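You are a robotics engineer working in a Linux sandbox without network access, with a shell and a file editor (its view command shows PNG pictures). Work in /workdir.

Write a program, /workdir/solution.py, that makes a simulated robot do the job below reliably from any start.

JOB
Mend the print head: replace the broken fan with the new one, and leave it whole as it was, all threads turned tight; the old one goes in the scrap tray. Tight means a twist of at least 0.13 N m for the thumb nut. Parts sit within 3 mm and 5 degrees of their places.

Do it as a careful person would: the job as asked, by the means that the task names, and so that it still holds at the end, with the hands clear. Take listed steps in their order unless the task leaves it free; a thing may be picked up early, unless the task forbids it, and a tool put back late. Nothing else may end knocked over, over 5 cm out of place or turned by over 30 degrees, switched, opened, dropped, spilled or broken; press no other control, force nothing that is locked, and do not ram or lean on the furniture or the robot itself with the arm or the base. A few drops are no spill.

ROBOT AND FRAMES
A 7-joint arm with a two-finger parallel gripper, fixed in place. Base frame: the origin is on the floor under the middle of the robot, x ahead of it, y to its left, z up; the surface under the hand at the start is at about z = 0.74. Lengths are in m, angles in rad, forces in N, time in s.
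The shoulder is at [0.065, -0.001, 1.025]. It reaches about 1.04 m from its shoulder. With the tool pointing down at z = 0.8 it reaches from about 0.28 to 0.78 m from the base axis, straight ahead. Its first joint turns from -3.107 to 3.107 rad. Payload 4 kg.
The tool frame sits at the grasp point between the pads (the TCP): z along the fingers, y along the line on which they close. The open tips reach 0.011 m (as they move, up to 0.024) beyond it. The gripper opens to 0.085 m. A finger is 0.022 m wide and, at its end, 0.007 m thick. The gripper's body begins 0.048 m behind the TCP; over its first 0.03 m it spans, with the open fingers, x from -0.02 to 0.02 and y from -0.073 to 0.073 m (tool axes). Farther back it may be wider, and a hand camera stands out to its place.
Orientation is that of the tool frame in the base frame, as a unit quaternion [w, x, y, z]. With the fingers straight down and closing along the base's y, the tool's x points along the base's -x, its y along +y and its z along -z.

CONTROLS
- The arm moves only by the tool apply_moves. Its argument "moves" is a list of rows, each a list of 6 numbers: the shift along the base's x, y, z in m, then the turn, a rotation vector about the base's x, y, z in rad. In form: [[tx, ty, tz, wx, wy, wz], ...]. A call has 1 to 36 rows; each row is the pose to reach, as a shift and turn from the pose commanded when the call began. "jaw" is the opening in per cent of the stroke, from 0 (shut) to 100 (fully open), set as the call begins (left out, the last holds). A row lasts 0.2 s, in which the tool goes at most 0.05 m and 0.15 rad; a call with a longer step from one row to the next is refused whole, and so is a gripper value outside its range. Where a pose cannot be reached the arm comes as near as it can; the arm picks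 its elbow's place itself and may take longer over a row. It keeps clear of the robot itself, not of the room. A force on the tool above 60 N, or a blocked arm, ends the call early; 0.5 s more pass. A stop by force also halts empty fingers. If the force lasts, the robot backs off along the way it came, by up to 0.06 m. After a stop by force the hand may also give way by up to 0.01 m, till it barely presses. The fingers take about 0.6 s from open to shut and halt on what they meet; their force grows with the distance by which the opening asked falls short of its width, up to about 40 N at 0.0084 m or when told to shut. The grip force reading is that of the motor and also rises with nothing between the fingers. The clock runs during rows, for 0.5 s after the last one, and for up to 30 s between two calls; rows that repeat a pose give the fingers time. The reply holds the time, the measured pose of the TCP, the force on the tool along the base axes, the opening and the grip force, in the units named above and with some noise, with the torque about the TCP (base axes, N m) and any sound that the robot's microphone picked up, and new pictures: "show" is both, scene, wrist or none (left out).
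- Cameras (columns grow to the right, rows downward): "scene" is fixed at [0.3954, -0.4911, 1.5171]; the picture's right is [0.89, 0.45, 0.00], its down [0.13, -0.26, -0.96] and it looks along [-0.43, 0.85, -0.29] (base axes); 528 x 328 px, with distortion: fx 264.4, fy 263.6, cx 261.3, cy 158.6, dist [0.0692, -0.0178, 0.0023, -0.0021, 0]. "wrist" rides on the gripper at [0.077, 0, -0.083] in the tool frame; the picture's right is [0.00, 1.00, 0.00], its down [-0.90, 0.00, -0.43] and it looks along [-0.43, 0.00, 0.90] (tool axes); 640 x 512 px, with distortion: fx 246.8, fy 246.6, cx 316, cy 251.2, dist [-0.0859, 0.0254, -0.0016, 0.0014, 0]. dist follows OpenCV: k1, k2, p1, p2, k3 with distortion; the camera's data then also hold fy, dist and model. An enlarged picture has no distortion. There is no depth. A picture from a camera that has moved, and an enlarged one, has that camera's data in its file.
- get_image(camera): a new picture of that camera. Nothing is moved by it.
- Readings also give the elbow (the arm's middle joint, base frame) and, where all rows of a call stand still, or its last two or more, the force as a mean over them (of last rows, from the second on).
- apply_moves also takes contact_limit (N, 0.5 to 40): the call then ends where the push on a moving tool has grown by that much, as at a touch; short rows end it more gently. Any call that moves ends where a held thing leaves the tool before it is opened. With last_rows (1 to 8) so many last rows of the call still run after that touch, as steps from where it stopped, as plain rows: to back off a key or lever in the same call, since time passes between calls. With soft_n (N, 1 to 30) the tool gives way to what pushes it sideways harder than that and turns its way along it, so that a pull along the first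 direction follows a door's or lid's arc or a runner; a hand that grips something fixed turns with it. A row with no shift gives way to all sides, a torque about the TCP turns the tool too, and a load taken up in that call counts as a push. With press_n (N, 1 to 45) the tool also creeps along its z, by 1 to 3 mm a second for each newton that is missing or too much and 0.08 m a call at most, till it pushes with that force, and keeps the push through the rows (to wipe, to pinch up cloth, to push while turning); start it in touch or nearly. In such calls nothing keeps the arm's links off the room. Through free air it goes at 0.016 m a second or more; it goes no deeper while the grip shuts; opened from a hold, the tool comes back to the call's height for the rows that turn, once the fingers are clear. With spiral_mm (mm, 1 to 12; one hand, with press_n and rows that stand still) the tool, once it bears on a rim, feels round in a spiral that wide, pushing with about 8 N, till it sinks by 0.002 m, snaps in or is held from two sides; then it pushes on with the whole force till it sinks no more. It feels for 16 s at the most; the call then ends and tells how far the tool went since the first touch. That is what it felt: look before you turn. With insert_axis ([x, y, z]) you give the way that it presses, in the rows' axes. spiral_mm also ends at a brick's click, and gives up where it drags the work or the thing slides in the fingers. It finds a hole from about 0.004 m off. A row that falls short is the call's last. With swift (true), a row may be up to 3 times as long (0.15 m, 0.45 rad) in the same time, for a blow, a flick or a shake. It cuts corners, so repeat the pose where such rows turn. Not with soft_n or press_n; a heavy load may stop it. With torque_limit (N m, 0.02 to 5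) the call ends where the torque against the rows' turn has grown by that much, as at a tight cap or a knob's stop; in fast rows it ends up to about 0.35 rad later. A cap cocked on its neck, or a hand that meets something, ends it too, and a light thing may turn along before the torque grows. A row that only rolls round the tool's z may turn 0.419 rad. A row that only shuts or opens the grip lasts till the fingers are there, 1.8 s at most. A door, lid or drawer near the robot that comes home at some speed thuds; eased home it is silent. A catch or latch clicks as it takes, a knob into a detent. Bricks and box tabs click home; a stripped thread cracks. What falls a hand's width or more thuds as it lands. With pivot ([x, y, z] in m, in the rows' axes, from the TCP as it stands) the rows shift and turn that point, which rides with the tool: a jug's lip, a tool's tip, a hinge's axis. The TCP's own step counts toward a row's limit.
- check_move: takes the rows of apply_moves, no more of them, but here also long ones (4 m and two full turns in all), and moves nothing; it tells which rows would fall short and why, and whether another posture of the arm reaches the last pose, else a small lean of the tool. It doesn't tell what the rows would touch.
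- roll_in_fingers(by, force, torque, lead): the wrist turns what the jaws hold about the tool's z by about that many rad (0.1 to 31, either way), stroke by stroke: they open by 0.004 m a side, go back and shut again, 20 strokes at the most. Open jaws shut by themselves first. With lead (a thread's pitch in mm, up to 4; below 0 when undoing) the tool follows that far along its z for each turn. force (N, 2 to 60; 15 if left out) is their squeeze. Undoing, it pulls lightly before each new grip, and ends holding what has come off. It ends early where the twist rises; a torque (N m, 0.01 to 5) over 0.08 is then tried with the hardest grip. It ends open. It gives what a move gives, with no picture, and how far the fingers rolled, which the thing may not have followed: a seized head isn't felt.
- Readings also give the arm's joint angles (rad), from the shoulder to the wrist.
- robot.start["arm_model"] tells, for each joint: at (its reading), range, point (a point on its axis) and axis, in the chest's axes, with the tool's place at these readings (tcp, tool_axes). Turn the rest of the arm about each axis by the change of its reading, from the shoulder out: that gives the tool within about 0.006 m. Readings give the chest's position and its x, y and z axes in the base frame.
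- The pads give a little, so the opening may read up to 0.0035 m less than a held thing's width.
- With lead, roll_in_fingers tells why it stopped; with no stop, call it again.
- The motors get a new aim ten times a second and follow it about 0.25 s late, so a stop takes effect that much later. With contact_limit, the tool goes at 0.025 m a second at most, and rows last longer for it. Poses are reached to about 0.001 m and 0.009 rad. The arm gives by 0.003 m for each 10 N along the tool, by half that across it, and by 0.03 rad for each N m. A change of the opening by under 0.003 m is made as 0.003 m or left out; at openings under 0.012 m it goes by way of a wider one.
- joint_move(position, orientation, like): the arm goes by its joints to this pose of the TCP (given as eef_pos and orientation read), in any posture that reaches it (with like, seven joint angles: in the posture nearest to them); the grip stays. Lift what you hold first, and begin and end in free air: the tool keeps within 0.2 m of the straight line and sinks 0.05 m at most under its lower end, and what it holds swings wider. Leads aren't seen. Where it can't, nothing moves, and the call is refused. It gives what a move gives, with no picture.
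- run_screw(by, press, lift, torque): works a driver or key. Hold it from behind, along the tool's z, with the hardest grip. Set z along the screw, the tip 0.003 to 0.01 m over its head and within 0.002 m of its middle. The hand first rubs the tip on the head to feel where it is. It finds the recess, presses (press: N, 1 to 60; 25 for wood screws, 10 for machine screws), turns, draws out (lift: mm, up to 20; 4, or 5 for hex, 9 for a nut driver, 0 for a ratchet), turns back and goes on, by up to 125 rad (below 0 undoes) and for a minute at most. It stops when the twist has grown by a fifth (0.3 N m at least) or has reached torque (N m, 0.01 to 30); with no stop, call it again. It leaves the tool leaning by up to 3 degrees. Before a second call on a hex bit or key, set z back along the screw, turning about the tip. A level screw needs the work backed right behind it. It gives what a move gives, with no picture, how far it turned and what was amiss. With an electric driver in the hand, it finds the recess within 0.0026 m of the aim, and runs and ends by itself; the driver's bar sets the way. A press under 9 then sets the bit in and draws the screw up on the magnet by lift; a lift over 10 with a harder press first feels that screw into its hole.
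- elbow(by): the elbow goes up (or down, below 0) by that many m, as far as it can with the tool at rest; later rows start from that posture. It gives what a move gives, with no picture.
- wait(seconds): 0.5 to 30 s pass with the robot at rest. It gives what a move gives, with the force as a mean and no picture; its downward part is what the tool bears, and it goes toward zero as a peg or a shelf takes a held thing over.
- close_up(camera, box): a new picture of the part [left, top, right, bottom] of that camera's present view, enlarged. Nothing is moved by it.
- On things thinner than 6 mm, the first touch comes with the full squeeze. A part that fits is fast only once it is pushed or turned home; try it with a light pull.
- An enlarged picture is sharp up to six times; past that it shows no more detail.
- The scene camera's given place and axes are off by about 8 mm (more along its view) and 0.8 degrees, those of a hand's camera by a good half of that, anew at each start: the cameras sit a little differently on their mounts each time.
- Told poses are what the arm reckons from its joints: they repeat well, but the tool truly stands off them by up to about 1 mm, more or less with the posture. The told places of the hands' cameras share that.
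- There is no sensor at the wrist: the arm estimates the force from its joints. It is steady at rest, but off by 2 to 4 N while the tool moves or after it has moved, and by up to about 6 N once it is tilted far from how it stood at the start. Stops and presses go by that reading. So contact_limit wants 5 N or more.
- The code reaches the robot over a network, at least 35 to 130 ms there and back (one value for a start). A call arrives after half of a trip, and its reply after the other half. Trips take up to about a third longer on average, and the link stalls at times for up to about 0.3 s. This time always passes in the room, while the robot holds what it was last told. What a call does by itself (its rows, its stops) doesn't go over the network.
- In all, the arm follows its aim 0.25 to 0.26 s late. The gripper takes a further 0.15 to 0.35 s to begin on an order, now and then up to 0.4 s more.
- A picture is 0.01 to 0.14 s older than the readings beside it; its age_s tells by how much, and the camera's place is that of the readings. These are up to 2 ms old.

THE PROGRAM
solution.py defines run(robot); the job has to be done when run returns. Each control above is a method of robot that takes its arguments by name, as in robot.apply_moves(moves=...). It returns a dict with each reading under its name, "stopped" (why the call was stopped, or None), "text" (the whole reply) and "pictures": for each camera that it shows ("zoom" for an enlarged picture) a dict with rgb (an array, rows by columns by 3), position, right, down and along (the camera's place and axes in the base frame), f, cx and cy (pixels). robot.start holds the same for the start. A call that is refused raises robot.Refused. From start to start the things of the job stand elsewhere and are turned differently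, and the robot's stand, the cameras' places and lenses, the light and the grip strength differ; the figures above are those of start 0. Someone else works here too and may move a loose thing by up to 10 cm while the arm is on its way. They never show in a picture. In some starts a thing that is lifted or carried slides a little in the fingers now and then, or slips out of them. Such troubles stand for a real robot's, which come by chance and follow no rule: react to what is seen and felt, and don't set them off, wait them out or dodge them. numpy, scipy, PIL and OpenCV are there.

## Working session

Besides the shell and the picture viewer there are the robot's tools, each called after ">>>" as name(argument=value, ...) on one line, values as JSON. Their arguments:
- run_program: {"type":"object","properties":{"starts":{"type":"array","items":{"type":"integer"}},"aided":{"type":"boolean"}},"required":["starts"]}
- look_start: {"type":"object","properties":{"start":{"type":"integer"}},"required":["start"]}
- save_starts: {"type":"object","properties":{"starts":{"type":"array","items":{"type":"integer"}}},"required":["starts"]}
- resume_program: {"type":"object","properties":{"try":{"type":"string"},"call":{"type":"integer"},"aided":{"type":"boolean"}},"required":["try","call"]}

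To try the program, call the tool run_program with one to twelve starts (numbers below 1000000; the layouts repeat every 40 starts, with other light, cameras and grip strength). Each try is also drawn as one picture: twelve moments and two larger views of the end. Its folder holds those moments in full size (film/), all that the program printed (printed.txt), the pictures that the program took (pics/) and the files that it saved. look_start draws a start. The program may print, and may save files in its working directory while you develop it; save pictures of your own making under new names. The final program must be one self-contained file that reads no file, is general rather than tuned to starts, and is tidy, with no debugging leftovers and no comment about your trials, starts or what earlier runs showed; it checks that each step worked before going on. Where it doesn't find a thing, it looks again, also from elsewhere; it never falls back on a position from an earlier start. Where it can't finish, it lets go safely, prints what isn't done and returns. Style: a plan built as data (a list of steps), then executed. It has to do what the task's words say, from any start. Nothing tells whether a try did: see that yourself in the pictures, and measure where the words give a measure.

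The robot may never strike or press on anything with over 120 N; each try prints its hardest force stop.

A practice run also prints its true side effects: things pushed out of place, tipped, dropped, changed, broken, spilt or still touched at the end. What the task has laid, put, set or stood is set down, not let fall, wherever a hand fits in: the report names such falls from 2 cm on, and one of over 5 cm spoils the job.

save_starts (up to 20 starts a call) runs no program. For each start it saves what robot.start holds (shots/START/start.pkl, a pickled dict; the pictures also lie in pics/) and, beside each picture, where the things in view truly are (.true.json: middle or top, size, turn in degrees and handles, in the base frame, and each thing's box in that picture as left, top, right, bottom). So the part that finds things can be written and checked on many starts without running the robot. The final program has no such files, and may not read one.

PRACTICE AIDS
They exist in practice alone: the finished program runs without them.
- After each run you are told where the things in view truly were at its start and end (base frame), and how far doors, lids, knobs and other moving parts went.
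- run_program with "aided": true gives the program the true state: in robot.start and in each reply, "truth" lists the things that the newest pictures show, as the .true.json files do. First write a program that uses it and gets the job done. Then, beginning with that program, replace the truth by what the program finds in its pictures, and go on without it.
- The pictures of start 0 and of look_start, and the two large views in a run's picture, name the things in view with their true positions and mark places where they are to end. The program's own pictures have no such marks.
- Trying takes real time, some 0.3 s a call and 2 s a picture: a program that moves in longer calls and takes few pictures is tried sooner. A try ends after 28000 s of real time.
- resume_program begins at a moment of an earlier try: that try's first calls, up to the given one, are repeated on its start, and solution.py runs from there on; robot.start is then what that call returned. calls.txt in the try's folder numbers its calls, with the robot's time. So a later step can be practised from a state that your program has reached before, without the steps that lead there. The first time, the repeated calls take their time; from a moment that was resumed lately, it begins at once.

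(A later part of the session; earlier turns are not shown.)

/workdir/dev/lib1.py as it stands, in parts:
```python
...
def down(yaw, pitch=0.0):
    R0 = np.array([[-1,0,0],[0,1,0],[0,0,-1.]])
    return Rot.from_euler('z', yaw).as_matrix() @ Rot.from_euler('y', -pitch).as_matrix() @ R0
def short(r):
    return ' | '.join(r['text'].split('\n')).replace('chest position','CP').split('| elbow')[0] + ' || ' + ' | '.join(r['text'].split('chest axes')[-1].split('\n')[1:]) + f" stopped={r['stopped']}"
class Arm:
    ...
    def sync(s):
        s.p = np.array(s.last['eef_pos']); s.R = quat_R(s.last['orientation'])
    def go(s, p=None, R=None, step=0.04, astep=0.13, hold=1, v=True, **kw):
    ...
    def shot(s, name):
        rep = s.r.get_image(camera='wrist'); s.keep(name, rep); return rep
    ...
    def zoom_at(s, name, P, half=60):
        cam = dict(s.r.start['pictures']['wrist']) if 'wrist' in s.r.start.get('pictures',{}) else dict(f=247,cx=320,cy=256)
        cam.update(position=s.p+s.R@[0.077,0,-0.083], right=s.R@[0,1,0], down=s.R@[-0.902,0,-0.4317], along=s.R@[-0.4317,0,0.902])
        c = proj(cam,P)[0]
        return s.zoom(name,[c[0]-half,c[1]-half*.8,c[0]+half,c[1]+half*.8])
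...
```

```bash
cd /workdir; cat runs/005_start0/printed.txt | cut -c1-420 | head -30; ls runs/005_start0/pics; python3 -c "
import json,pickle,numpy as np
for s in range(40):
    d=pickle.load(open(f'shots/{s}/start.pkl','rb'))
    w=d['pictures']['wrist']; sc=d['pictures']['scene']
    R=np.array([[-1,0,0],[0,1,0],[0,0,-1.]])
    print(s,d['joint angles'],np.round(np.arctan2(d['eef_pos'][1],d['eef_pos'][0]-0.06),2), w['f'],w['cx'],w['cy'],w['dist'][:2], np.round(R.T@(w['position']-d['eef_pos']),4), sc['position'], np.round(sc['along'],2))
"
cat > dev/mont.py <<'EOF'
import sys,cv2,numpy as np,pickle,os
# usage: mont.py out cols scale files...
out,cols,sc=sys.argv[1],int(sys.argv[2]),float(sys.argv[3])
ims=[]
for f in sys.argv[4:]:
    flip=f.endswith('!'); f=f.rstrip('!')
    if f.endswith('.pkl'):
        d=pickle.load(open(f,'rb'))
        p=d['pictures'] if 'pictures' in d else {'x':d}
        im=cv2.cvtColor(list(p.values())[0]['rgb'],cv2.COLOR_RGB2BGR)
    else: im=cv2.imread(f)
    if flip: im=im[::-1,::-1].copy()
    im=cv2.resize(im,(int(640*sc),int(512*sc)),interpolation=cv2.INTER_AREA)
    cv2.putText(im,os.path.basename(f)[:-4],(4,16),0,0.5,(0,255,255),1)
    ims.append(im)
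while len(ims)%cols: ims.append(np.zeros_like(ims[0]))
cv2.imwrite(out,np.vstack([np.hstack(ims[i:i+cols]) for i in range(0,len(ims),cols)]))
EOF
d=runs/005_start0; python3 dev/mont.py pics/a.png 3 1 $d/leaf0.pkl! $d/leaf1.pkl! $d/fan.pkl $d/n1.pkl $d/n2.pkl $d/n3.pkl
```

```text
go [0.3039 0.5308 1.08  ] err mm [ 0.9 -0.2 -0.1] [-0.001  0.002  0.002] time: 2.2 | eef_pos: [0.3048, 0.5306, 1.0799] | orientation: [0.186, -0.33, 0.923, 0.067] | ft_force: [2.0, 1.4, -0.2] | ft_torque: [-0.17, 0.1, -0.08] | grip_width: 0.0853 | finger_force: 0.1 | joint angles: [1.164, 0.417, -0.129, 1.302, 0.302, 1.105, 2.463]  ||  stopped=None
go [0.258 0.414 0.905] err mm [-1.  -0.1  0. ] [-0.003 -0.003 -0.002] time: 5.0 | eef_pos: [0.257, 0.4139, 0.905] | orientation: [0.002, 0.209, 0.978, -0.001] | ft_force: [0.8, 0.1, -0.2] | ft_torque: [0.13, 0.08, 0.09] | grip_width: 0.0853 | finger_force: 0.0 | joint angles: [1.15, 0.497, 0.035, 1.682, -0.016, 0.963, 1.609]  ||  stopped=None
go [0.258 0.414 0.815] err mm [ 0.2 -0.4  0.1] [ 0.     0.002 -0.002] time: 6.4 | eef_pos: [0.2582, 0.4136, 0.8151] | orientation: [-0.001, 0.209, 0.978, 0.0] | ft_force: [0.8, 1.1, -0.5] | ft_torque: [-0.14, 0.0, 0.03] | grip_width: 0.0853 | finger_force: 0.1 | joint angles: [1.147, 0.642, 0.042, 1.782, -0.042, 0.719, 1.639]  ||  stopped=None
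go [0.3  0.5  0.82] err mm [-0.4  0.8 -0.9] [-0.001  0.003  0.008] time: 7.9 | eef_pos: [0.2996, 0.5008, 0.8191] | orientation: [-0.001, 0.379, 0.926, -0.001] | ft_force: [0.9, 0.4, -0.1] | ft_torque: [-0.03, -0.08, 0.02] | grip_width: 0.0853 | finger_force: 0.1 | joint angles: [1.192, 0.805, 0.127, 1.41, -0.117, 0.935, 1.33]  ||  stopped=None
go [0.3   0.5   0.775] err mm [ 0.8 -0.6  1. ] [ 0.001 -0.003 -0.   ] time: 10.0 | eef_pos: [0.3008, 0.4994, 0.776] | orientation: [0.001, 0.383, 0.924, 0.001] | ft_force: [0.5, 1.4, -0.2] | mean force: [0.45, 1.36, -0.3] | ft_torque: [-0.2, 0.02, 0.0] | grip_width: 0.0853 | finger_force: 0.2 | joint angles: [1.201, 0.867, 0.143, 1.445, -0.143, 0.836, 1.342]  ||  stopped=None
go [0.3  0.5  0.74] err mm [-0.1  0.  10.7] [ 0.001 -0.003 -0.   ] time: 13.9 | eef_pos: [0.2999, 0.5, 0.7507] | orientation: [0.001, 0.383, 0.924, 0.001] | ft_force: [0.2, 0.5, 1.8] | ft_torque: [-0.18, 0.01, 0.1] | grip_width: 0.0853 | finger_force: 0.9 | joint angles: [1.196, 0.911, 0.131, 1.45, -0.141, 0.789, 1.342]  || stopped in row 16: the force on the tool changed by as much as was asked; the commanded pose n
wait {'seconds': 1} time: 15.4 | eef_pos: [0.2999, 0.5002, 0.7508] | orientation: [0.001, 0.383, 0.924, 0.001] | ft_force: [0.2, 0.5, 1.3] | mean force: [0.22, 0.42, 1.39] | ft_torque: [-0.15, -0.02, 0.11] | grip_width: 0.0853 | finger_force: 0.6 | joint angles: [1.196, 0.909, 0.131, 1.452, -0.141, 0.787, 1.34]  ||  stopped=None
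go [0.3   0.5   0.775] err mm [0.1 0.  0. ] [-0.     0.004 -0.   ] time: 17.4 | eef_pos: [0.3001, 0.5, 0.775] | orientation: [-0.002, 0.383, 0.924, -0.001] | ft_force: [0.8, 0.3, 0.9] | mean force: [0.8, 0.12, 0.94] | ft_torque: [0.03, 0.09, -0.02] | grip_width: 0.0512 | finger_force: 0.1 | joint angles: [1.19, 0.873, 0.127, 1.436, -0.134, 0.845, 1.339]  ||  stopped=None
go [0.3  0.5  0.74] err mm [ 0.2  0.3 20.6] [-0.     0.004 -0.   ] time: 20.1 | eef_pos: [0.3002, 0.5003, 0.7606] | orientation: [-0.002, 0.383, 0.924, -0.001] | ft_force: [0.9, -0.2, 1.3] | ft_torque: [-0.05, 0.14, 0.08] | grip_width: 0.0512 | finger_force: 0.0 | joint angles: [1.185, 0.895, 0.119, 1.442, -0.133, 0.815, 1.337]  || stopped in row 11: the force on the tool changed by as much as was asked; the commande
wait {'seconds': 1} time: 21.7 | eef_pos: [0.3005, 0.5004, 0.7605] | orientation: [-0.002, 0.383, 0.924, -0.001] | ft_force: [1.1, 0.1, 1.0] | mean force: [1.07, 0.05, 0.94] | ft_torque: [-0.05, 0.12, 0.09] | grip_width: 0.0512 | finger_force: 0.0 | joint angles: [1.185, 0.895, 0.119, 1.442, -0.133, 0.815, 1.337]  ||  stopped=None
go [0.3   0.5   0.775] err mm [-0.1 -0.6  0. ] [ 0.003 -0.003 -0.   ] time: 23.7 | eef_pos: [0.2999, 0.4994, 0.775] | orientation: [0.001, 0.383, 0.924, 0.002] | ft_force: [0.1, 0.5, -0.7] | mean force: [0.15, 0.45, -0.57] | ft_torque: [0.01, -0.05, -0.12] | grip_width: 0.0212 | finger_force: 0.0 | joint angles: [1.192, 0.867, 0.122, 1.449, -0.124, 0.827, 1.328]  ||  stopped=None
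go [0.3  0.5  0.74] err mm [-0.1 -0.3 23.9] [ 0.003 -0.003 -0.   ] time: 26.0 | eef_pos: [0.2999, 0.4997, 0.7639] | orientation: [0.001, 0.383, 0.924, 0.002] | ft_force: [1.1, 0.3, 0.3] | ft_torque: [-0.06, 0.07, 0.12] | grip_width: 0.0212 | finger_force: 0.1 | joint angles: [1.187, 0.885, 0.117, 1.452, -0.122, 0.808, 1.326]  || stopped in row 9: the force on the tool changed by as much as was asked; the commanded po
wait {'seconds': 1} time: 27.6 | eef_pos: [0.2999, 0.4997, 0.764] | orientation: [0.001, 0.383, 0.924, 0.002] | ft_force: [1.1, 0.6, -0.3] | mean force: [1.14, 0.48, -0.22] | ft_torque: [-0.07, 0.05, 0.12] | grip_width: 0.0212 | finger_force: 0.2 | joint angles: [1.189, 0.885, 0.117, 1.452, -0.122, 0.806, 1.326]  ||  stopped=None
go [0.3   0.5   0.775] err mm [-0.5  0.  -0.1] [-0.001  0.003 -0.   ] time: 29.6 | eef_pos: [0.2995, 0.5, 0.7749] | orientation: [-0.001, 0.383, 0.924, -0.001] | ft_force: [0.3, 0.5, 0.6] | mean force: [0.27, 0.5, 0.53] | ft_torque: [-0.01, -0.05, -0.07] | grip_width: 0.0 | finger_force: 28.8 | joint angles: [1.183, 0.871, 0.113, 1.438, -0.12, 0.841, 1.326]  ||  stopped=None
go [0.3  0.5  0.74] err mm [-0.3  0.3 23.6] [-0.002  0.005 -0.   ] time: 31.9 | eef_pos: [0.2997, 0.5003, 0.7636] | orientation: [-0.002, 0.383, 0.924, -0.002] | ft_force: [0.8, 0.0, 1.5] | ft_torque: [-0.05, 0.08, 0.16] | grip_width: 0.0 | finger_force: 28.3 | joint angles: [1.18, 0.89, 0.108, 1.44, -0.119, 0.822, 1.325]  || stopped in row 9: the force on the tool changed by as much as was asked; the commanded pose 
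wait {'seconds': 1} time: 33.5 | eef_pos: [0.2998, 0.5005, 0.7637] | orientation: [-0.001, 0.383, 0.924, -0.001] | ft_force: [1.0, 0.4, 0.7] | mean force: [0.95, 0.38, 0.8] | ft_torque: [-0.04, 0.08, 0.16] | grip_width: 0.0 | finger_force: 29.3 | joint angles: [1.18, 0.89, 0.106, 1.44, -0.119, 0.82, 1.325]  ||  stopped=None
go [0.3  0.5  0.89] err mm [-0.8 -0.4  0.3] [-0.005 -0.007 -0.   ] time: 35.1 | eef_pos: [0.2992, 0.4996, 0.8903] | orientation: [0.004, 0.383, 0.924, -0.001] | ft_force: [1.2, 0.8, 0.2] | ft_torque: [0.01, 0.11, 0.0] | grip_width: 0.034 | finger_force: 0.0 | joint angles: [1.197, 0.71, 0.129, 1.339, -0.087, 1.098, 1.297]  ||  stopped=None
go [0.3818 0.3536 0.896 ] err mm [ 0.9 -0.1 -0.1] [0.004 0.006 0.   ] time: 37.2 | eef_pos: [0.3827, 0.3535, 0.8959] | orientation: [-0.003, 0.0, 1.0, 0.002] | ft_force: [1.0, 1.7, 0.2] | ft_torque: [-0.2, 0.14, 0.04] | grip_width: 0.034 | finger_force: 0.1 | joint angles: [0.77, 0.555, -0.084, 1.62, 0.045, 0.972, 2.274]  ||  stopped=None
go [0.3818 0.3536 0.851 ] err mm [-0.5  0.5 -0.6] [-0.006 -0.004 -0.002] time: 38.5 | eef_pos: [0.3813, 0.3541, 0.8504] | orientation: [0.002, 0.001, 1.0, -0.003] | ft_force: [0.2, 0.9, 0.8] | ft_torque: [-0.11, -0.03, 0.14] | grip_width: 0.034 | finger_force: 0.0 | joint angles: [0.782, 0.62, -0.082, 1.677, 0.07, 0.85, 2.246]  ||  stopped=None
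go [0.3818 0.3536 0.8285] err mm [ 0.2 -0.3  0.1] [ 0.002  0.002 -0.002] time: 40.3 | eef_pos: [0.382, 0.3533, 0.8286] | orientation: [-0.001, 0.001, 1.0, 0.001] | ft_force: [0.3, 0.9, 0.8] | ft_torque: [-0.07, -0.01, 0.21] | grip_width: 0.034 | finger_force: 0.0 | joint angles: [0.77, 0.654, -0.089, 1.7, 0.072, 0.791, 2.25]  ||  stopped=None
roll_in_fingers {'by': -3.0, 'lead': -0.7, 'force': 30} time: 70.8 | eef_pos: [0.3793, 0.3503, 0.8324] | orientation: [-0.008, -0.441, 0.898, 0.002] | ft_force: [0.3, 0.7, -1.2] | mean force: [0.27, 0.68, -1.15] | ft_torque: [-0.1, -0.04, 0.04] | grip_width: 0.0748 | finger_force: 0.1 | joint angles: [0.499, 0.714, -0.515, 1.684, 0.422, 0.869, 2.864]  || fingers rolled: -3.002 | strokes: 2 stopped=None
[{'name': 'new fan', 'centre': [0.258, 0.414, 0.747], 'size': [0.05, 0.05, 0.015], 'yaw': -24.0, 'tilt': 0, 'foot_top_z': [0.74, 0.755]}, {'name': 'fan guard', 'centre': [0.41, 0.354, 0.807], 'size': [0.051, 0.051, 0.016], 'yaw': -45.0, 'tilt': 0, 'foot_top_z': [0.799, 0.815]}, {'name': 'thumb nut', 'centre': [0.382, 0.354, 0.81], 'size': [0.02, 0.019, 0.013], 'yaw': 125.0, 'tilt': 0, 'foot_top_z': [0.803, 0.816]}, {
000_scene.json
000_scene.png
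000_wrist.json
000_wrist.png
002_wrist.json
002_wrist.png
003_zoom.json
003_zoom.png
004_zoom.json
004_zoom.png
005_zoom.json
005_zoom.png
009_zoom.json
009_zoom.png
030_zoom.json
030_zoom.png
032_zoom.json
032_zoom.png
034_zoom.json
034_zoom.png
037_zoom.json
037_zoom.png
038_wrist.json
038_wrist.png
0 [1.339, 0.33, -0.077, 1.405, 0.024, 1.407, 1.726] 1.4 246.8 316.0 251.2 [-0.0859  0.0254] [ 0.0777  0.0004 -0.0827] [ 0.3954 -0.4911  1.5171] [-0.43  0.85 -0.29]
1 [1.632, 0.379, -0.021, 1.431, 0.007, 1.332, 1.489] 1.65 246.8 316.0 251.2 [-0.0859  0.0254] [ 0.0761 -0.0007 -0.0831] [ 0.399  -0.6398  1.5182] [-0.09  0.98 -0.19]
2 [1.408, 0.422, -0.033, 1.447, 0.014, 1.272, 1.698] 1.43 246.8 316.0 251.2 [-0.0859  0.0254] [ 0.0763  0.0006 -0.0829] [ 0.3958 -0.4945  1.5124] [-0.4   0.53 -0.75]
3 [0.677, 0.286, -0.106, 1.621, 0.033, 1.236, 2.351] 0.76 246.8 316.0 251.2 [-0.0859  0.0254] [ 0.0766  0.0008 -0.0831] [0.2265 0.6466 1.5127] [ 0.62 -0.32 -0.72]
4 [-0.548, 0.426, -1.187, 1.447, 0.393, 1.529, 2.517] 0.23 246.8 316.0 251.2 [-0.0859  0.0254] [ 0.0776 -0.0006 -0.0831] [0.2207 0.6453 1.5109] [ 0.07 -0.45 -0.89]
5 [0.892, 0.26, -0.023, 1.424, 0.007, 1.457, 2.229] 0.91 246.8 316.0 251.2 [-0.0859  0.0254] [ 0.0768  0.0007 -0.0831] [ 0.0594 -0.6454  1.3593] [ 0.9   0.43 -0.08]
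6 [1.644, 0.161, 0.0, 1.587, 0.002, 1.396, 1.497] 1.65 246.8 316.0 251.2 [-0.0859  0.0254] [ 0.0777 -0.0004 -0.0829] [0.3971 0.5021 1.5104] [-0.27  0.2  -0.94]
7 [-0.789, 0.59, -1.517, 1.398, 0.593, 1.682, 2.499] 0.05 246.8 316.0 251.2 [-0.0859  0.0254] [ 0.0768  0.0009 -0.0827] [0.0557 0.4977 1.5118] [ 0.54 -0.23 -0.81]
8 [-0.546, 0.447, -1.115, 1.606, 0.408, 1.347, 2.519] 0.21 246.8 316.0 251.2 [-0.0859  0.0254] [ 0.0776 -0.0001 -0.0832] [0.0546 0.4961 1.5116] [ 0.44 -0.37 -0.82]
9 [-0.717, 0.616, -1.546, 1.422, 0.621, 1.677, 2.393] 0.13 246.8 316.0 251.2 [-0.0859  0.0254] [ 0.0761  0.0001 -0.0832] [0.2184 0.495  1.5111] [-0.15 -0.48 -0.87]
10 [0.834, 0.049, -0.026, 1.588, 0.002, 1.504, 2.283] 0.86 246.8 316.0 251.2 [-0.0859  0.0254] [ 0.0766  0.001  -0.0832] [0.0535 0.647  1.5108] [ 0.33 -0.28 -0.9 ]
11 [-0.044, 0.319, -0.656, 1.604, 0.201, 1.288, 2.498] 0.45 246.8 316.0 251.2 [-0.0859  0.0254] [ 0.0772 -0.0005 -0.0832] [0.058  0.6506 1.5135] [ 0.76  0.06 -0.64]
12 [-0.731, 0.449, -1.129, 1.607, 0.412, 1.351, 2.691] 0.04 246.8 316.0 251.2 [-0.0859  0.0254] [ 0.0766 -0.0007 -0.0832] [0.0552 0.4945 1.353 ] [ 0.5  -0.53 -0.69]
13 [0.48, 0.471, -0.225, 1.319, 0.103, 1.361, 2.438] 0.62 246.8 316.0 251.2 [-0.0859  0.0254] [ 0.0759 -0.0006 -0.0826] [0.0547 0.648  1.5111] [ 0.45 -0.19 -0.87]
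14 [0.846, 0.272, 0.0, 1.611, 0.0, 1.257, 2.297] 0.85 246.8 316.0 251.2 [-0.0859  0.0254] [ 0.0772  0.0009 -0.0828] [0.0488 0.6468 1.5103] [-0.11 -0.31 -0.94]
15 [0.199, 0.291, -0.459, 1.356, 0.127, 1.524, 2.496] 0.53 246.8 316.0 251.2 [-0.0859  0.0254] [ 0.0767  0.0008 -0.0828] [ 0.3958 -0.6411  1.3565] [-0.4   0.85 -0.35]
16 [1.274, 0.311, -0.005, 1.428, 0.002, 1.405, 1.864] 1.28 246.8 316.0 251.2 [-0.0859  0.0254] [ 0.077  -0.0005 -0.0827] [0.3998 0.6438 1.3518] [-0.01 -0.6  -0.8 ]
17 [1.267, 0.34, -0.003, 1.555, 0.002, 1.244, 1.873] 1.27 246.8 316.0 251.2 [-0.0859  0.0254] [ 0.0776  0.     -0.0829] [0.3998 0.6452 1.5109] [-0.02 -0.46 -0.89]
18 [-0.335, 0.375, -0.88, 1.679, 0.304, 1.229, 2.529] 0.31 246.8 316.0 251.2 [-0.0859  0.0254] [ 0.0767  0.0006 -0.0828] [0.2209 0.4981 1.5099] [ 0.08 -0.18 -0.98]
19 [0.073, 0.452, -0.593, 1.15, 0.248, 1.607, 2.532] 0.42 246.8 316.0 251.2 [-0.0859  0.0254] [ 0.0764 -0.0007 -0.083 ] [0.2252 0.6484 1.5112] [ 0.5  -0.16 -0.85]
20 [-0.056, 0.232, -0.672, 1.56, 0.147, 1.398, 2.512] 0.48 246.8 316.0 251.2 [-0.0859  0.0254] [ 0.0779  0.0004 -0.083 ] [0.0545 0.6461 1.5116] [ 0.43 -0.38 -0.82]
21 [-0.454, 0.374, -1.086, 1.375, 0.333, 1.585, 2.55] 0.27 246.8 316.0 251.2 [-0.0859  0.0254] [ 0.0766  0.0005 -0.0828] [ 0.2147 -0.6426  1.3536] [-0.47  0.66 -0.59]
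22 [0.241, 0.501, -0.452, 1.349, 0.216, 1.342, 2.449] 0.52 246.8 316.0 251.2 [-0.0859  0.0254] [ 0.0761  0.0001 -0.0827] [0.2206 0.4978 1.51  ] [ 0.06 -0.21 -0.98]
23 [-0.773, 0.571, -1.499, 1.379, 0.574, 1.693, 2.51] 0.07 246.8 316.0 251.2 [-0.0859  0.0254] [ 0.0765  0.0006 -0.0827] [0.2258 0.4991 1.5115] [ 0.55 -0.08 -0.83]
24 [0.953, 0.262, 0.005, 1.401, -0.002, 1.478, 2.196] 0.95 246.8 316.0 251.2 [-0.0859  0.0254] [ 0.076   0.0001 -0.0829] [ 0.0516 -0.4898  1.5187] [ 0.16  0.98 -0.14]
25 [-0.468, 0.379, -1.094, 1.375, 0.335, 1.585, 2.55] 0.27 246.8 316.0 251.2 [-0.0859  0.0254] [ 0.0776 -0.0006 -0.0829] [0.0509 0.6438 1.5118] [ 0.09 -0.59 -0.8 ]
26 [0.344, 0.429, -0.325, 1.379, 0.136, 1.356, 2.471] 0.56 246.8 316.0 251.2 [-0.0859  0.0254] [ 0.0775 -0.0005 -0.0829] [0.0527 0.6442 1.3519] [ 0.25 -0.56 -0.79]
27 [1.421, 0.34, 0.0, 1.545, 0.0, 1.255, 1.723] 1.42 246.8 316.0 251.2 [-0.0859  0.0254] [ 0.0774  0.0005 -0.0829] [ 0.4017 -0.4929  1.5127] [ 0.17  0.68 -0.72]
28 [-0.351, 0.63, -0.967, 1.384, 0.515, 1.391, 2.531] 0.19 246.8 316.0 251.2 [-0.0859  0.0254] [ 0.0764  0.0001 -0.0828] [0.2223 0.4969 1.5105] [ 0.22 -0.3  -0.93]
29 [-0.745, 0.648, -1.578, 1.454, 0.653, 1.669, 2.381] 0.1 246.8 316.0 251.2 [-0.0859  0.0254] [ 0.0776  0.0006 -0.0829] [0.2198 0.6444 1.5113] [-0.02 -0.53 -0.84]
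30 [-0.129, 0.386, -0.747, 1.379, 0.26, 1.475, 2.536] 0.37 246.8 316.0 251.2 [-0.0859  0.0254] [ 0.0772 -0.0005 -0.083 ] [0.0514 0.6448 1.5112] [ 0.13 -0.5  -0.86]
31 [1.049, 0.291, -0.051, 1.475, 0.016, 1.375, 2.042] 1.09 246.8 316.0 251.2 [-0.0859  0.0254] [ 0.0762 -0.0003 -0.0832] [0.398  0.6446 1.3515] [-0.19 -0.52 -0.83]
32 [1.44, 0.272, 0.03, 1.365, -0.009, 1.504, 1.731] 1.42 246.8 316.0 251.2 [-0.0859  0.0254] [ 0.0775 -0.0007 -0.0832] [ 0.3962 -0.6409  1.5168] [-0.36  0.87 -0.32]
33 [0.855, 0.286, -0.042, 1.571, 0.014, 1.286, 2.243] 0.89 246.8 316.0 251.2 [-0.0859  0.0254] [ 0.0767  0.0004 -0.083 ] [0.0539 0.5013 1.3506] [ 0.37  0.12 -0.92]
34 [1.269, 0.103, -0.007, 1.599, 0.0, 1.44, 1.866] 1.28 246.8 316.0 251.2 [-0.0859  0.0254] [ 0.077   0.0008 -0.0828] [0.3992 0.6442 1.3515] [-0.08 -0.55 -0.83]
35 [0.993, 0.295, -0.038, 1.539, 0.012, 1.306, 2.11] 1.02 246.8 316.0 251.2 [-0.0859  0.0254] [ 0.0776 -0.0003 -0.0828] [0.0569 0.6512 1.5124] [ 0.66  0.12 -0.75]
36 [0.22, 0.333, 0.538, 1.442, -0.171, 1.412, -2.82] -0.15 246.8 316.0 251.2 [-0.0859  0.0254] [ 0.0766 -0.0008 -0.0827] [0.0557 0.4958 1.3524] [ 0.54 -0.4  -0.74]
37 [1.306, 0.307, 0.009, 1.368, -0.003, 1.464, 1.845] 1.3 246.8 316.0 251.2 [-0.0859  0.0254] [ 0.0777  0.0001 -0.0828] [ 0.4002 -0.6418  1.3537] [ 0.02  0.79 -0.61]
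38 [-0.668, 0.407, -1.094, 1.545, 0.363, 1.412, 2.693] 0.09 246.8 316.0 251.2 [-0.0859  0.0254] [ 0.0768  0.0005 -0.0831] [0.2196 0.6449 1.5111] [-0.04 -0.49 -0.87]
39 [0.005, 0.279, -0.581, 1.515, 0.157, 1.393, 2.546] 0.44 246.8 316.0 251.2 [-0.0859  0.0254] [ 0.077   0.0007 -0.083 ] [ 0.2156 -0.492   1.3552] [-0.43  0.77 -0.48]
```

View /workdir/pics/a.png

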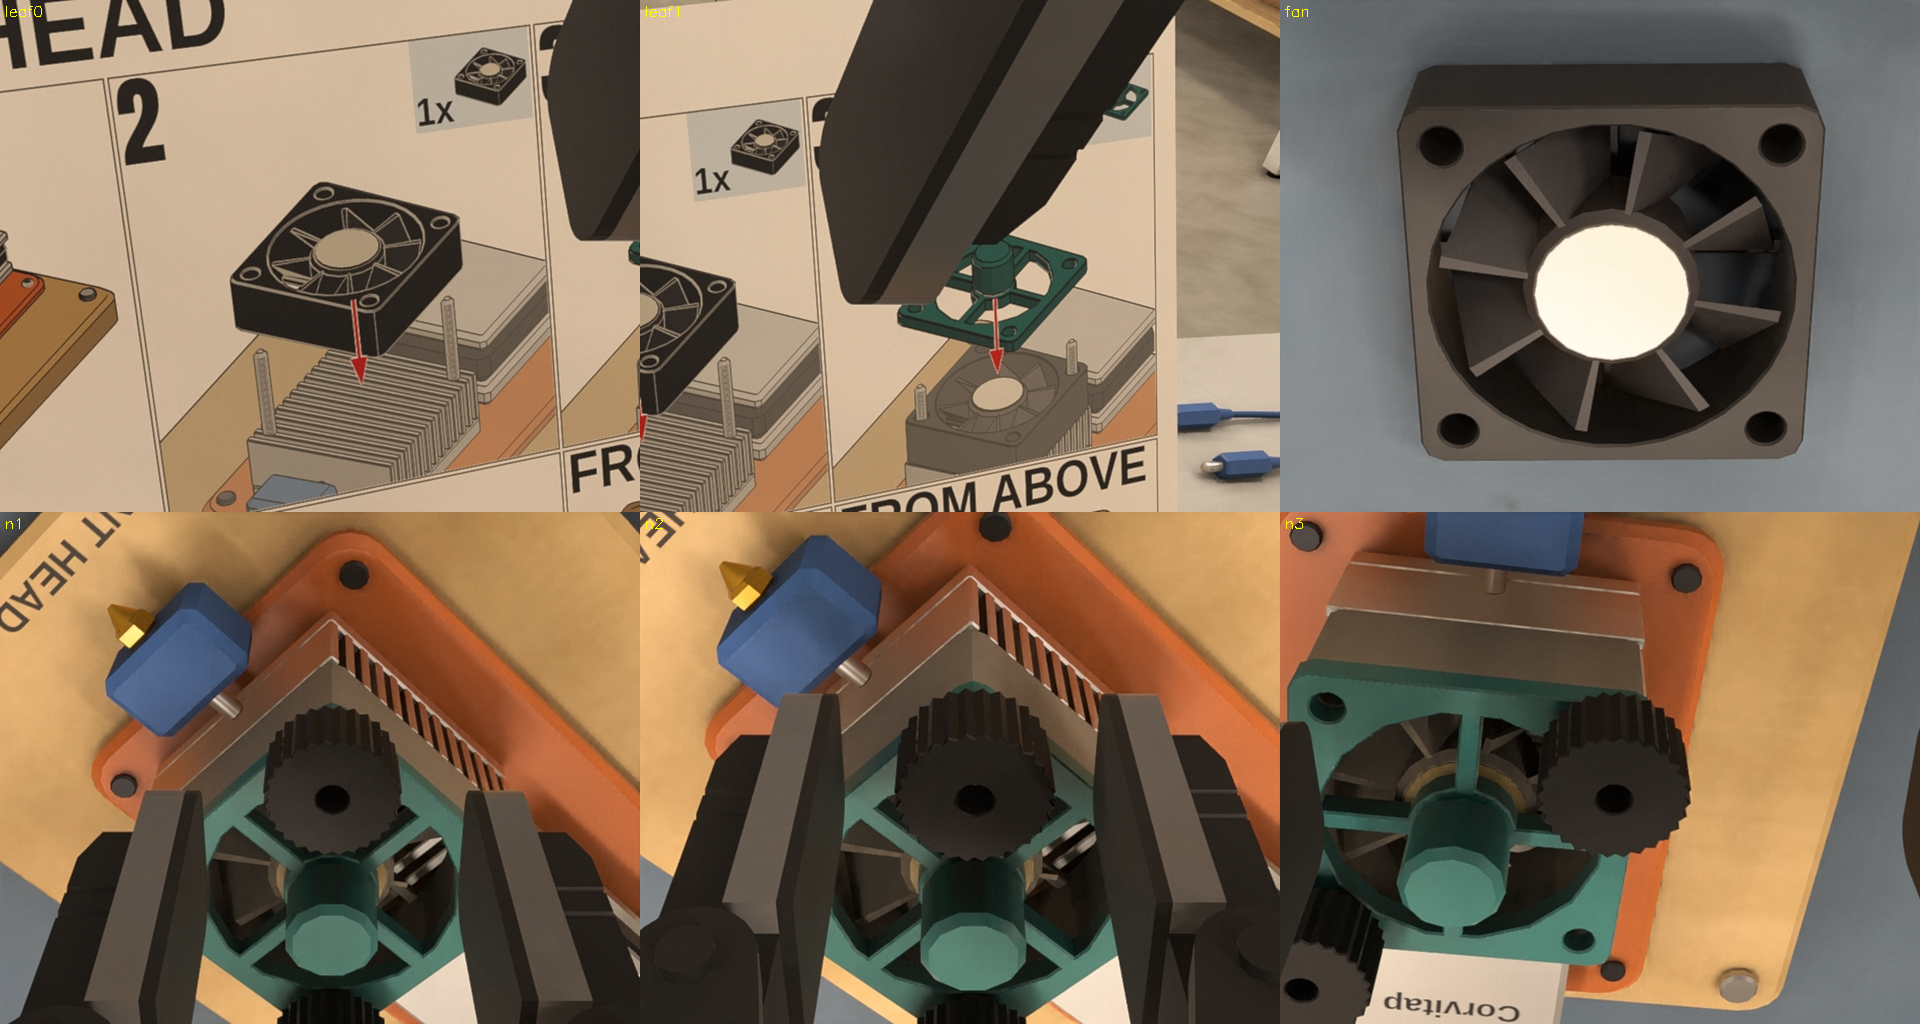

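```bash
cd /workdir; grep -o 'stopped in row.*' runs/005_start0/printed.txt | head -1; cat dev/lib1.py > solution.py; cat >> solution.py <<'EOF'
def nut(r):
    return [(t['centre'],t['yaw'],t['tilt']) for t in r.get('truth',[]) if t['name']=='thumb nut']
def run(robot):
    a = Arm(robot)
    N = np.array([0.4101-0.0283,0.3536,0.816])
    a.go(N+[0,0,0.2], down(np.radians(-90)), jaw=32)
    a.go(N+[0,0,0.08], down(np.radians(-180)))
    h0=np.radians(-180-45)
    a.go(N+[0,0,0.035], down(h0))
    z=0.0135
    a.go(N+[0,0,z], down(h0), step=0.005, contact_limit=8)
    a.go(N+[0,0,z], down(h0))
    pitch=0.001
    for k in range(40):
        rows=[[0]*6]+[[0,0,pitch/4*i/4,0,0,np.pi/2*i/4] for i in (1,2,3,4)]
        r=robot.apply_moves(moves=rows,jaw=0)
        print(k,short(r))
        if k%4==3:
            s=robot.get_image(camera='wrist'); print(nut(s))
        r=robot.apply_moves(moves=[[0,0,0.001,0,0,0]]*2)
        print('   pull',r['eef_pos'],r['ft_force'],r['stopped'])
        if r['ft_force'][2]>-1.0 and k>3:
            r=robot.apply_moves(moves=[[0,0,0.002,0,0,0]]*2)
            print('   pull2',r['eef_pos'],r['ft_force'],r['stopped'])
            if r['ft_force'][2]>-2.0: 
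                print('off'); break
            robot.apply_moves(moves=[[0,0,-0.002,0,0,0]]*2)
        robot.apply_moves(moves=[[0,0,-0.001,0,0,0]]*2)
        rows=[[0]*6]+[[0,0,0,0,0,-np.pi/2*i/4] for i in (1,2,3,4)]
        r=robot.apply_moves(moves=rows,jaw=32)
        print('   back',r['time'],r['eef_pos'],r['ft_force'],r['grip_width'],r['stopped'])
    a.last=r; a.sync()
    print(nut(a.shot('x')))
    a.zoom_at('n3',N,80)
    a.go(a.p+[0,0,0.02])
    a.zoom_at('n4',N,80)
    print(nut(a.shot('x')))
EOF
```

```text
stopped in row 16: the force on the tool changed by as much as was asked; the commanded pose now lies on the row's line, as far along as the tool got stopped=stopped in row 16: the force on the tool changed by as much as was asked; the commanded pose now lies on the row's line, as far along as the tool got
```

>>> run_program(starts=[0], aided=true)

```text
start 0: the program ran to its end; ended at 175 s after 117 calls; force stops 0; side effects: ph nut1 is still touched; picture: runs/006_start0/film.png
truly, at the start (base frame, m): new fan middle [0.258, 0.414, 0.747], turned -24.0 degrees; fan guard middle [0.41, 0.354, 0.807], turned -45.0 degrees; thumb nut middle [0.382, 0.354, 0.809], turned -45.0 degrees; thumb nut middle [0.438, 0.354, 0.809], turned -45.0 degrees; broken fan middle [0.41, 0.354, 0.791], turned -45.0 degrees; scrap tray top [0.195, 0.61, 0.744], turned -85.0 degrees; scrap tray middle [0.195, 0.61, 0.754], turned -85.0 degrees
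truly, at the end (base frame, m): new fan middle [0.258, 0.414, 0.747], turned -24.0 degrees; fan guard middle [0.41, 0.354, 0.807], turned -45.0 degrees; thumb nut middle [0.382, 0.353, 0.836], turned 44.0 degrees; thumb nut middle [0.438, 0.354, 0.809], turned -45.0 degrees; broken fan middle [0.41, 0.354, 0.791], turned -45.0 degrees; scrap tray top [0.195, 0.61, 0.744], turned -85.0 degrees; print head leaflet middle [0.527, 0.615, 0.873], turned -33.0 degrees; scrap tray middle [0.195, 0.61, 0.754], turned -85.0 degrees
.383, 0.001] | ft_force: [-0.4, 1.0, 0.5] | ft_torque: [-0.18, 0.04, 0.07] | grip_width: 0.0189 | finger_force: 39.6 | joint angles: [0.602, 0.677, -0.356, 1.689, 0.304, 0.827, -0.305]  ||  stopped=None
   pull [0.3816, 0.3535, 0.8335] [0.9, 1.0, -2.2] None
   back 150.3 [0.3815, 0.3546, 0.8335] [0.1, 0.6, -0.3] 0.0273 None
21 time: 152.6 | eef_pos: [0.3819, 0.3542, 0.8335] | orientation: [0.001, 0.923, 0.384, 0.001] | ft_force: [-0.1, 1.8, -0.1] | ft_torque: [-0.3, -0.07, 0.1] | grip_width: 0.0199 | finger_force: 39.5 | joint angles: [0.602, 0.679, -0.358, 1.689, 0.305, 0.827, -0.305]  ||  stopped=None
   pull [0.3819, 0.3541, 0.8335] [0.5, 2.0, -2.0] None
   back 156.7 [0.3823, 0.3539, 0.8345] [-0.2, 0.4, -0.1] 0.0269 None
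22 time: 158.9 | eef_pos: [0.3815, 0.3536, 0.8342] | orientation: [0.0, 0.924, 0.384, 0.001] | ft_force: [-1.8, -0.3, 1.1] | ft_torque: [-0.19, -0.07, -0.03] | grip_width: 0.0189 | finger_force: 39.6 | joint angles: [0.602, 0.677, -0.358, 1.689, 0.304, 0.829, -0.307]  ||  stopped=None
   pull [0.3815, 0.3535, 0.8342] [0.0, 1.2, -2.1] None
   back 163.1 [0.3821, 0.3546, 0.8342] [0.6, 1.0, -0.8] 0.0273 None
23 time: 165.4 | eef_pos: [0.3818, 0.354, 0.8342] | orientation: [0.0, 0.924, 0.382, 0.001] | ft_force: [0.4, 0.7, 0.4] | ft_torque: [0.04, 0.2, 0.04] | grip_width: 0.0199 | finger_force: 40.3 | joint angles: [0.604, 0.677, -0.354, 1.688, 0.3, 0.829, -0.307]  ||  stopped=None
[([0.382, 0.354, 0.814], -46.0, 0), ([0.438, 0.354, 0.809], -45.0, 0)]
   pull [0.3818, 0.354, 0.8342] [1.2, 1.0, -2.3] None
   back 169.4 [0.3822, 0.3542, 0.8347] [0.3, -0.1, 1.5] 0.0269 None
24 time: 171.8 | eef_pos: [0.3823, 0.3538, 0.8346] | orientation: [-0.003, 0.923, 0.384, -0.002] | ft_force: [0.1, 1.4, 1.2] | ft_torque: [-0.11, 0.19, -0.06] | grip_width: 0.0191 | finger_force: 39.8 | joint angles: [0.585, 0.682, -0.377, 1.682, 0.309, 0.838, -0.305]  ||  stopped=None
   pull [0.3818, 0.3537, 0.8357] [0.6, 1.0, -0.1] None
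   pull2 [0.3823, 0.3538, 0.8376] [0.8, 0.7, -1.0] None
off
[([0.382, 0.354, 0.817], 44.0, 0), ([0.438, 0.354, 0.809], -45.0, 0)]
go [0.3823 0.3538 0.8576] err mm [-0.1 -0.4 -0.3] [0. 0. 0.] time: 174.8 | eef_pos: [0.3822, 0.3534, 0.8573] | orientation: [-0.002, 0.924, 0.383, -0.002] | ft_force: [0.4, 0.6, -0.4] | ft_torque: [0.03, 0.05, -0.12] | grip_width: 0.0191 | finger_force: 39.4 | joint angles: [0.578, 0.646, -0.387, 1.66, 0.288, 0.895, -0.291]  ||  stopped=None
[([0.382, 0.353, 0.836], 44.0, 1), ([0.438, 0.354, 0.809], -45.0, 0)]
```

```bash
cd /workdir; d=$(ls -d runs/* | tail -1); echo $d; cat $d/printed.txt | sed 's/| joint angles.*||//; s/orientation: [^|]*|//' | cut -c1-260
```

```text
runs/006_start0
go [0.3818 0.3536 1.016 ] err mm [ 0.2 -0.7 -0.4] [ 0.003  0.    -0.001] time: 3.4 | eef_pos: [0.382, 0.3529, 1.0156] |  ft_force: [-0.2, 1.0, -0.5] | ft_torque: [-0.24, -0.15, 0.09] | grip_width: 0.0273 | finger_force: 0.1   stopped=None
go [0.3818 0.3536 0.896 ] err mm [0.2 0.2 0. ] [-0.     0.008  0.002] time: 6.8 | eef_pos: [0.382, 0.3538, 0.896] |  ft_force: [1.0, 0.6, 1.3] | ft_torque: [0.04, 0.06, 0.3] | grip_width: 0.0273 | finger_force: 0.0   stopped=None
go [0.3818 0.3536 0.851 ] err mm [ 0.2  0.3 -0.3] [-0.003 -0.001  0.001] time: 8.9 | eef_pos: [0.382, 0.3539, 0.8507] |  ft_force: [0.1, 1.0, 0.5] | ft_torque: [-0.13, -0.07, 0.05] | grip_width: 0.0273 | finger_force: 0.0   stopped=None
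go [0.3818 0.3536 0.8295] err mm [-0.6 -0.2  0.7] [-0.003 -0.001  0.001] time: 10.7 | eef_pos: [0.3812, 0.3534, 0.8302] |  ft_force: [0.4, 0.7, -0.8] | ft_torque: [0.0, 0.02, 0.23] | grip_width: 0.0273 | finger_force: 0.0   stopped=None
go [0.3818 0.3536 0.8295] err mm [ 0.3  0.2 -0.5] [-0.001 -0.002  0.001] time: 11.7 | eef_pos: [0.3821, 0.3538, 0.829] |  ft_force: [0.3, 0.3, -0.9] | ft_torque: [-0.03, 0.12, 0.22] | grip_width: 0.0273 | finger_force: 0.0   stopped=None
0 time: 14.1 | eef_pos: [0.3817, 0.3537, 0.8293] |  ft_force: [-2.0, 1.8, -0.4] | ft_torque: [-0.3, -0.32, 0.12] | grip_width: 0.0189 | finger_force: 40.2   stopped=None
   pull [0.3817, 0.3537, 0.8293] [-0.7, 1.5, -3.1] None
   back 18.1 [0.3823, 0.3548, 0.83] [1.4, -0.4, 0.0] 0.0273 None
1 time: 20.3 | eef_pos: [0.3822, 0.3543, 0.8297] |  ft_force: [-0.8, 2.4, -1.0] | ft_torque: [-0.33, -0.28, 0.03] | grip_width: 0.0199 | finger_force: 40.2   stopped=None
   pull [0.3822, 0.3543, 0.8297] [0.3, 1.9, -3.6] None
   back 24.6 [0.3816, 0.354, 0.83] [1.1, 0.6, -1.1] 0.0269 None
2 time: 26.9 | eef_pos: [0.3816, 0.3538, 0.8298] |  ft_force: [0.0, 0.1, 0.4] | ft_torque: [-0.03, 0.22, -0.01] | grip_width: 0.0189 | finger_force: 39.8   stopped=None
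   pull [0.3816, 0.3538, 0.8298] [1.2, 0.8, -3.0] None
   back 31.2 [0.3817, 0.3542, 0.8304] [1.1, 0.6, 0.2] 0.0273 None
3 time: 33.4 | eef_pos: [0.3814, 0.3535, 0.8304] |  ft_force: [-1.8, -0.3, 0.8] | ft_torque: [-0.24, 0.06, 0.03] | grip_width: 0.0199 | finger_force: 39.9   stopped=None
[([0.382, 0.354, 0.81], -44.0, 0), ([0.438, 0.354, 0.809], -45.0, 0)]
   pull [0.3815, 0.3535, 0.8304] [-1.8, -0.2, -1.0] None
   back 37.7 [0.3819, 0.3543, 0.8309] [0.0, 0.4, -0.1] 0.0269 None
4 time: 39.9 | eef_pos: [0.3818, 0.354, 0.83] |  ft_force: [-1.0, 1.5, 0.2] | ft_torque: [-0.2, -0.09, 0.05] | grip_width: 0.0191 | finger_force: 39.8   stopped=None
   pull [0.3819, 0.3539, 0.83] [-0.7, 2.0, -2.7] None
   back 44.4 [0.3818, 0.3546, 0.8303] [-0.3, 0.8, 0.0] 0.0273 None
5 time: 46.8 | eef_pos: [0.3817, 0.3538, 0.8305] |  ft_force: [-0.3, 0.7, 0.2] | ft_torque: [-0.05, -0.02, 0.0] | grip_width: 0.0199 | finger_force: 39.8   stopped=None
   pull [0.3817, 0.3538, 0.8305] [0.9, 0.9, -3.1] None
   back 50.9 [0.3813, 0.3542, 0.831] [-0.1, 0.4, -0.7] 0.0269 None
6 time: 53.3 | eef_pos: [0.3814, 0.3536, 0.8308] |  ft_force: [-1.6, -0.2, 1.9] | ft_torque: [-0.01, 0.25, 0.08] | grip_width: 0.0189 | finger_force: 39.9   stopped=None
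   pull [0.3814, 0.3536, 0.8308] [0.2, 2.2, -2.6] None
   back 57.5 [0.3821, 0.354, 0.8314] [-0.4, 1.4, -0.2] 0.0273 None
7 time: 59.7 | eef_pos: [0.3817, 0.3538, 0.8313] |  ft_force: [-0.7, 1.0, -0.8] | ft_torque: [-0.24, -0.09, 0.03] | grip_width: 0.0199 | finger_force: 39.6   stopped=None
[([0.382, 0.354, 0.811], -45.0, 0), ([0.438, 0.354, 0.809], -45.0, 0)]
   pull [0.3817, 0.3537, 0.8313] [0.4, 0.9, -3.1] None
   back 63.9 [0.382, 0.3544, 0.8312] [0.3, 0.5, -1.0] 0.0269 None
8 time: 66.1 | eef_pos: [0.3817, 0.3538, 0.8312] |  ft_force: [0.1, 1.2, -0.9] | ft_torque: [-0.15, -0.09, 0.14] | grip_width: 0.0189 | finger_force: 40.0   stopped=None
   pull [0.3818, 0.3537, 0.8312] [1.1, 1.2, -2.8] None
   back 70.0 [0.3817, 0.3546, 0.8319] [1.0, -0.3, -0.1] 0.0273 None
9 time: 72.5 | eef_pos: [0.3819, 0.3541, 0.8311] |  ft_force: [-1.3, 3.4, 0.3] | ft_torque: [-0.42, -0.15, 0.03] | grip_width: 0.0199 | finger_force: 40.1   stopped=None
   pull [0.3819, 0.3541, 0.8311] [-0.4, 3.4, -2.4] None
   back 76.5 [0.3815, 0.3541, 0.8314] [0.0, -0.8, -0.8] 0.0269 None
10 time: 78.8 | eef_pos: [0.3814, 0.3534, 0.8315] |  ft_force: [-1.9, -0.8, 1.4] | ft_torque: [-0.14, 0.02, -0.07] | grip_width: 0.0191 | finger_force: 39.9   stopped=None
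   pull [0.3815, 0.3534, 0.8315] [-1.5, -0.2, -0.9] None
   pull2 [0.3815, 0.3534, 0.8315] [-1.5, 0.1, -6.3] None
   back 85.8 [0.3822, 0.3542, 0.8312] [0.6, 1.1, 0.7] 0.0273 None
11 time: 88.0 | eef_pos: [0.3816, 0.3539, 0.832] |  ft_force: [1.0, 0.2, 0.1] | ft_torque: [-0.13, 0.05, 0.03] | grip_width: 0.0199 | finger_force: 39.9   stopped=None
[([0.382, 0.354, 0.811], -44.0, 0), ([0.438, 0.354, 0.809], -45.0, 0)]
   pull [0.3816, 0.3539, 0.8321] [0.9, 1.6, -3.5] None
   back 92.0 [0.3818, 0.3544, 0.8323] [1.0, 0.9, -0.5] 0.0269 None
12 time: 94.2 | eef_pos: [0.3819, 0.3542, 0.8321] |  ft_force: [0.2, 0.8, -1.0] | ft_torque: [0.08, -0.07, 0.02] | grip_width: 0.0191 | finger_force: 39.9   stopped=None
   pull [0.3819, 0.3542, 0.8321] [1.6, -0.1, -2.8] None
   back 98.4 [0.3817, 0.3548, 0.8326] [0.9, 0.3, -0.5] 0.0273 None
13 time: 100.8 | eef_pos: [0.3818, 0.3539, 0.8326] |  ft_force: [-0.9, 0.0, 0.5] | ft_torque: [-0.09, -0.05, -0.04] | grip_width: 0.0199 | finger_force: 40.5   stopped=None
   pull [0.3818, 0.3539, 0.8326] [0.2, 1.3, -3.4] None
   back 105.0 [0.3817, 0.3541, 0.8325] [1.1, -0.7, 1.1] 0.0269 None
14 time: 107.4 | eef_pos: [0.3816, 0.3538, 0.8323] |  ft_force: [0.3, 0.8, -0.2] | ft_torque: [-0.12, -0.06, 0.02] | grip_width: 0.0189 | finger_force: 39.7   stopped=None
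   pull [0.3816, 0.3537, 0.8323] [1.5, 0.5, -3.4] None
   back 111.3 [0.3817, 0.3542, 0.8327] [0.5, 0.0, 0.3] 0.0273 None
15 time: 113.5 | eef_pos: [0.3816, 0.3537, 0.8324] |  ft_force: [-0.1, 2.1, -0.5] | ft_torque: [-0.25, 0.02, -0.01] | grip_width: 0.0199 | finger_force: 39.9   stopped=None
[([0.382, 0.354, 0.812], -45.0, 0), ([0.438, 0.354, 0.809], -45.0, 0)]
   pull [0.3816, 0.3537, 0.8324] [0.4, 2.0, -2.4] None
   back 117.8 [0.382, 0.3543, 0.8328] [0.9, -0.4, -0.1] 0.0269 None
16 time: 120.0 | eef_pos: [0.3814, 0.3536, 0.8328] |  ft_force: [-2.7, 0.9, -0.5] | ft_torque: [-0.3, -0.12, -0.01] | grip_width: 0.0189 | finger_force: 39.6   stopped=None
   pull [0.3815, 0.3536, 0.8327] [-2.1, 1.0, -2.4] None
   back 124.2 [0.3815, 0.3545, 0.8332] [0.3, 0.4, -0.1] 0.0273 None
17 time: 126.6 | eef_pos: [0.3815, 0.3536, 0.8331] |  ft_force: [-0.7, -1.2, 1.3] | ft_torque: [-0.01, 0.15, 0.05] | grip_width: 0.0199 | finger_force: 39.5   stopped=None
   pull [0.3815, 0.3535, 0.8331] [-0.9, -0.7, -1.2] None
   back 130.8 [0.382, 0.3544, 0.8335] [0.5, 1.3, 0.7] 0.0269 None
18 time: 133.0 | eef_pos: [0.3816, 0.3537, 0.8329] |  ft_force: [-0.8, -0.1, 0.6] | ft_torque: [-0.08, -0.11, -0.06] | grip_width: 0.0189 | finger_force: 39.5   stopped=None
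   pull [0.3816, 0.3536, 0.8329] [-0.1, 0.5, -1.7] None
   back 137.0 [0.3813, 0.3544, 0.8334] [1.1, 0.3, 0.9] 0.0273 None
19 time: 139.3 | eef_pos: [0.3818, 0.3539, 0.8335] |  ft_force: [0.9, -0.2, 0.7] | ft_torque: [0.07, 0.33, 0.01] | grip_width: 0.0199 | finger_force: 39.9   stopped=None
[([0.382, 0.354, 0.813], -45.0, 0), ([0.438, 0.354, 0.809], -45.0, 0)]
   pull [0.3818, 0.3539, 0.8335] [1.5, 0.4, -2.3] None
   back 144.0 [0.3827, 0.3538, 0.8339] [0.2, -0.7, 0.4] 0.0269 None
20 time: 146.2 | eef_pos: [0.3816, 0.3536, 0.8335] |  ft_force: [-0.4, 1.0, 0.5] | ft_torque: [-0.18, 0.04, 0.07] | grip_width: 0.0189 | finger_force: 39.6   stopped=None
   pull [0.3816, 0.3535, 0.8335] [0.9, 1.0, -2.2] None
   back 150.3 [0.3815, 0.3546, 0.8335] [0.1, 0.6, -0.3] 0.0273 None
21 time: 152.6 | eef_pos: [0.3819, 0.3542, 0.8335] |  ft_force: [-0.1, 1.8, -0.1] | ft_torque: [-0.3, -0.07, 0.1] | grip_width: 0.0199 | finger_force: 39.5   stopped=None
   pull [0.3819, 0.3541, 0.8335] [0.5, 2.0, -2.0] None
   back 156.7 [0.3823, 0.3539, 0.8345] [-0.2, 0.4, -0.1] 0.0269 None
22 time: 158.9 | eef_pos: [0.3815, 0.3536, 0.8342] |  ft_force: [-1.8, -0.3, 1.1] | ft_torque: [-0.19, -0.07, -0.03] | grip_width: 0.0189 | finger_force: 39.6   stopped=None
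   pull [0.3815, 0.3535, 0.8342] [0.0, 1.2, -2.1] None
   back 163.1 [0.3821, 0.3546, 0.8342] [0.6, 1.0, -0.8] 0.0273 None
23 time: 165.4 | eef_pos: [0.3818, 0.354, 0.8342] |  ft_force: [0.4, 0.7, 0.4] | ft_torque: [0.04, 0.2, 0.04] | grip_width: 0.0199 | finger_force: 40.3   stopped=None
[([0.382, 0.354, 0.814], -46.0, 0), ([0.438, 0.354, 0.809], -45.0, 0)]
   pull [0.3818, 0.354, 0.8342] [1.2, 1.0, -2.3] None
   back 169.4 [0.3822, 0.3542, 0.8347] [0.3, -0.1, 1.5] 0.0269 None
24 time: 171.8 | eef_pos: [0.3823, 0.3538, 0.8346] |  ft_force: [0.1, 1.4, 1.2] | ft_torque: [-0.11, 0.19, -0.06] | grip_width: 0.0191 | finger_force: 39.8   stopped=None
   pull [0.3818, 0.3537, 0.8357] [0.6, 1.0, -0.1] None
   pull2 [0.3823, 0.3538, 0.8376] [0.8, 0.7, -1.0] None
off
[([0.382, 0.354, 0.817], 44.0, 0), ([0.438, 0.354, 0.809], -45.0, 0)]
go [0.3823 0.3538 0.8576] err mm [-0.1 -0.4 -0.3] [0. 0. 0.] time: 174.8 | eef_pos: [0.3822, 0.3534, 0.8573] |  ft_force: [0.4, 0.6, -0.4] | ft_torque: [0.03, 0.05, -0.12] | grip_width: 0.0191 | finger_force: 39.4   stopped=None
[([0.382, 0.353, 0.836], 44.0, 1), ([0.438, 0.354, 0.809], -45.0, 0)]
```

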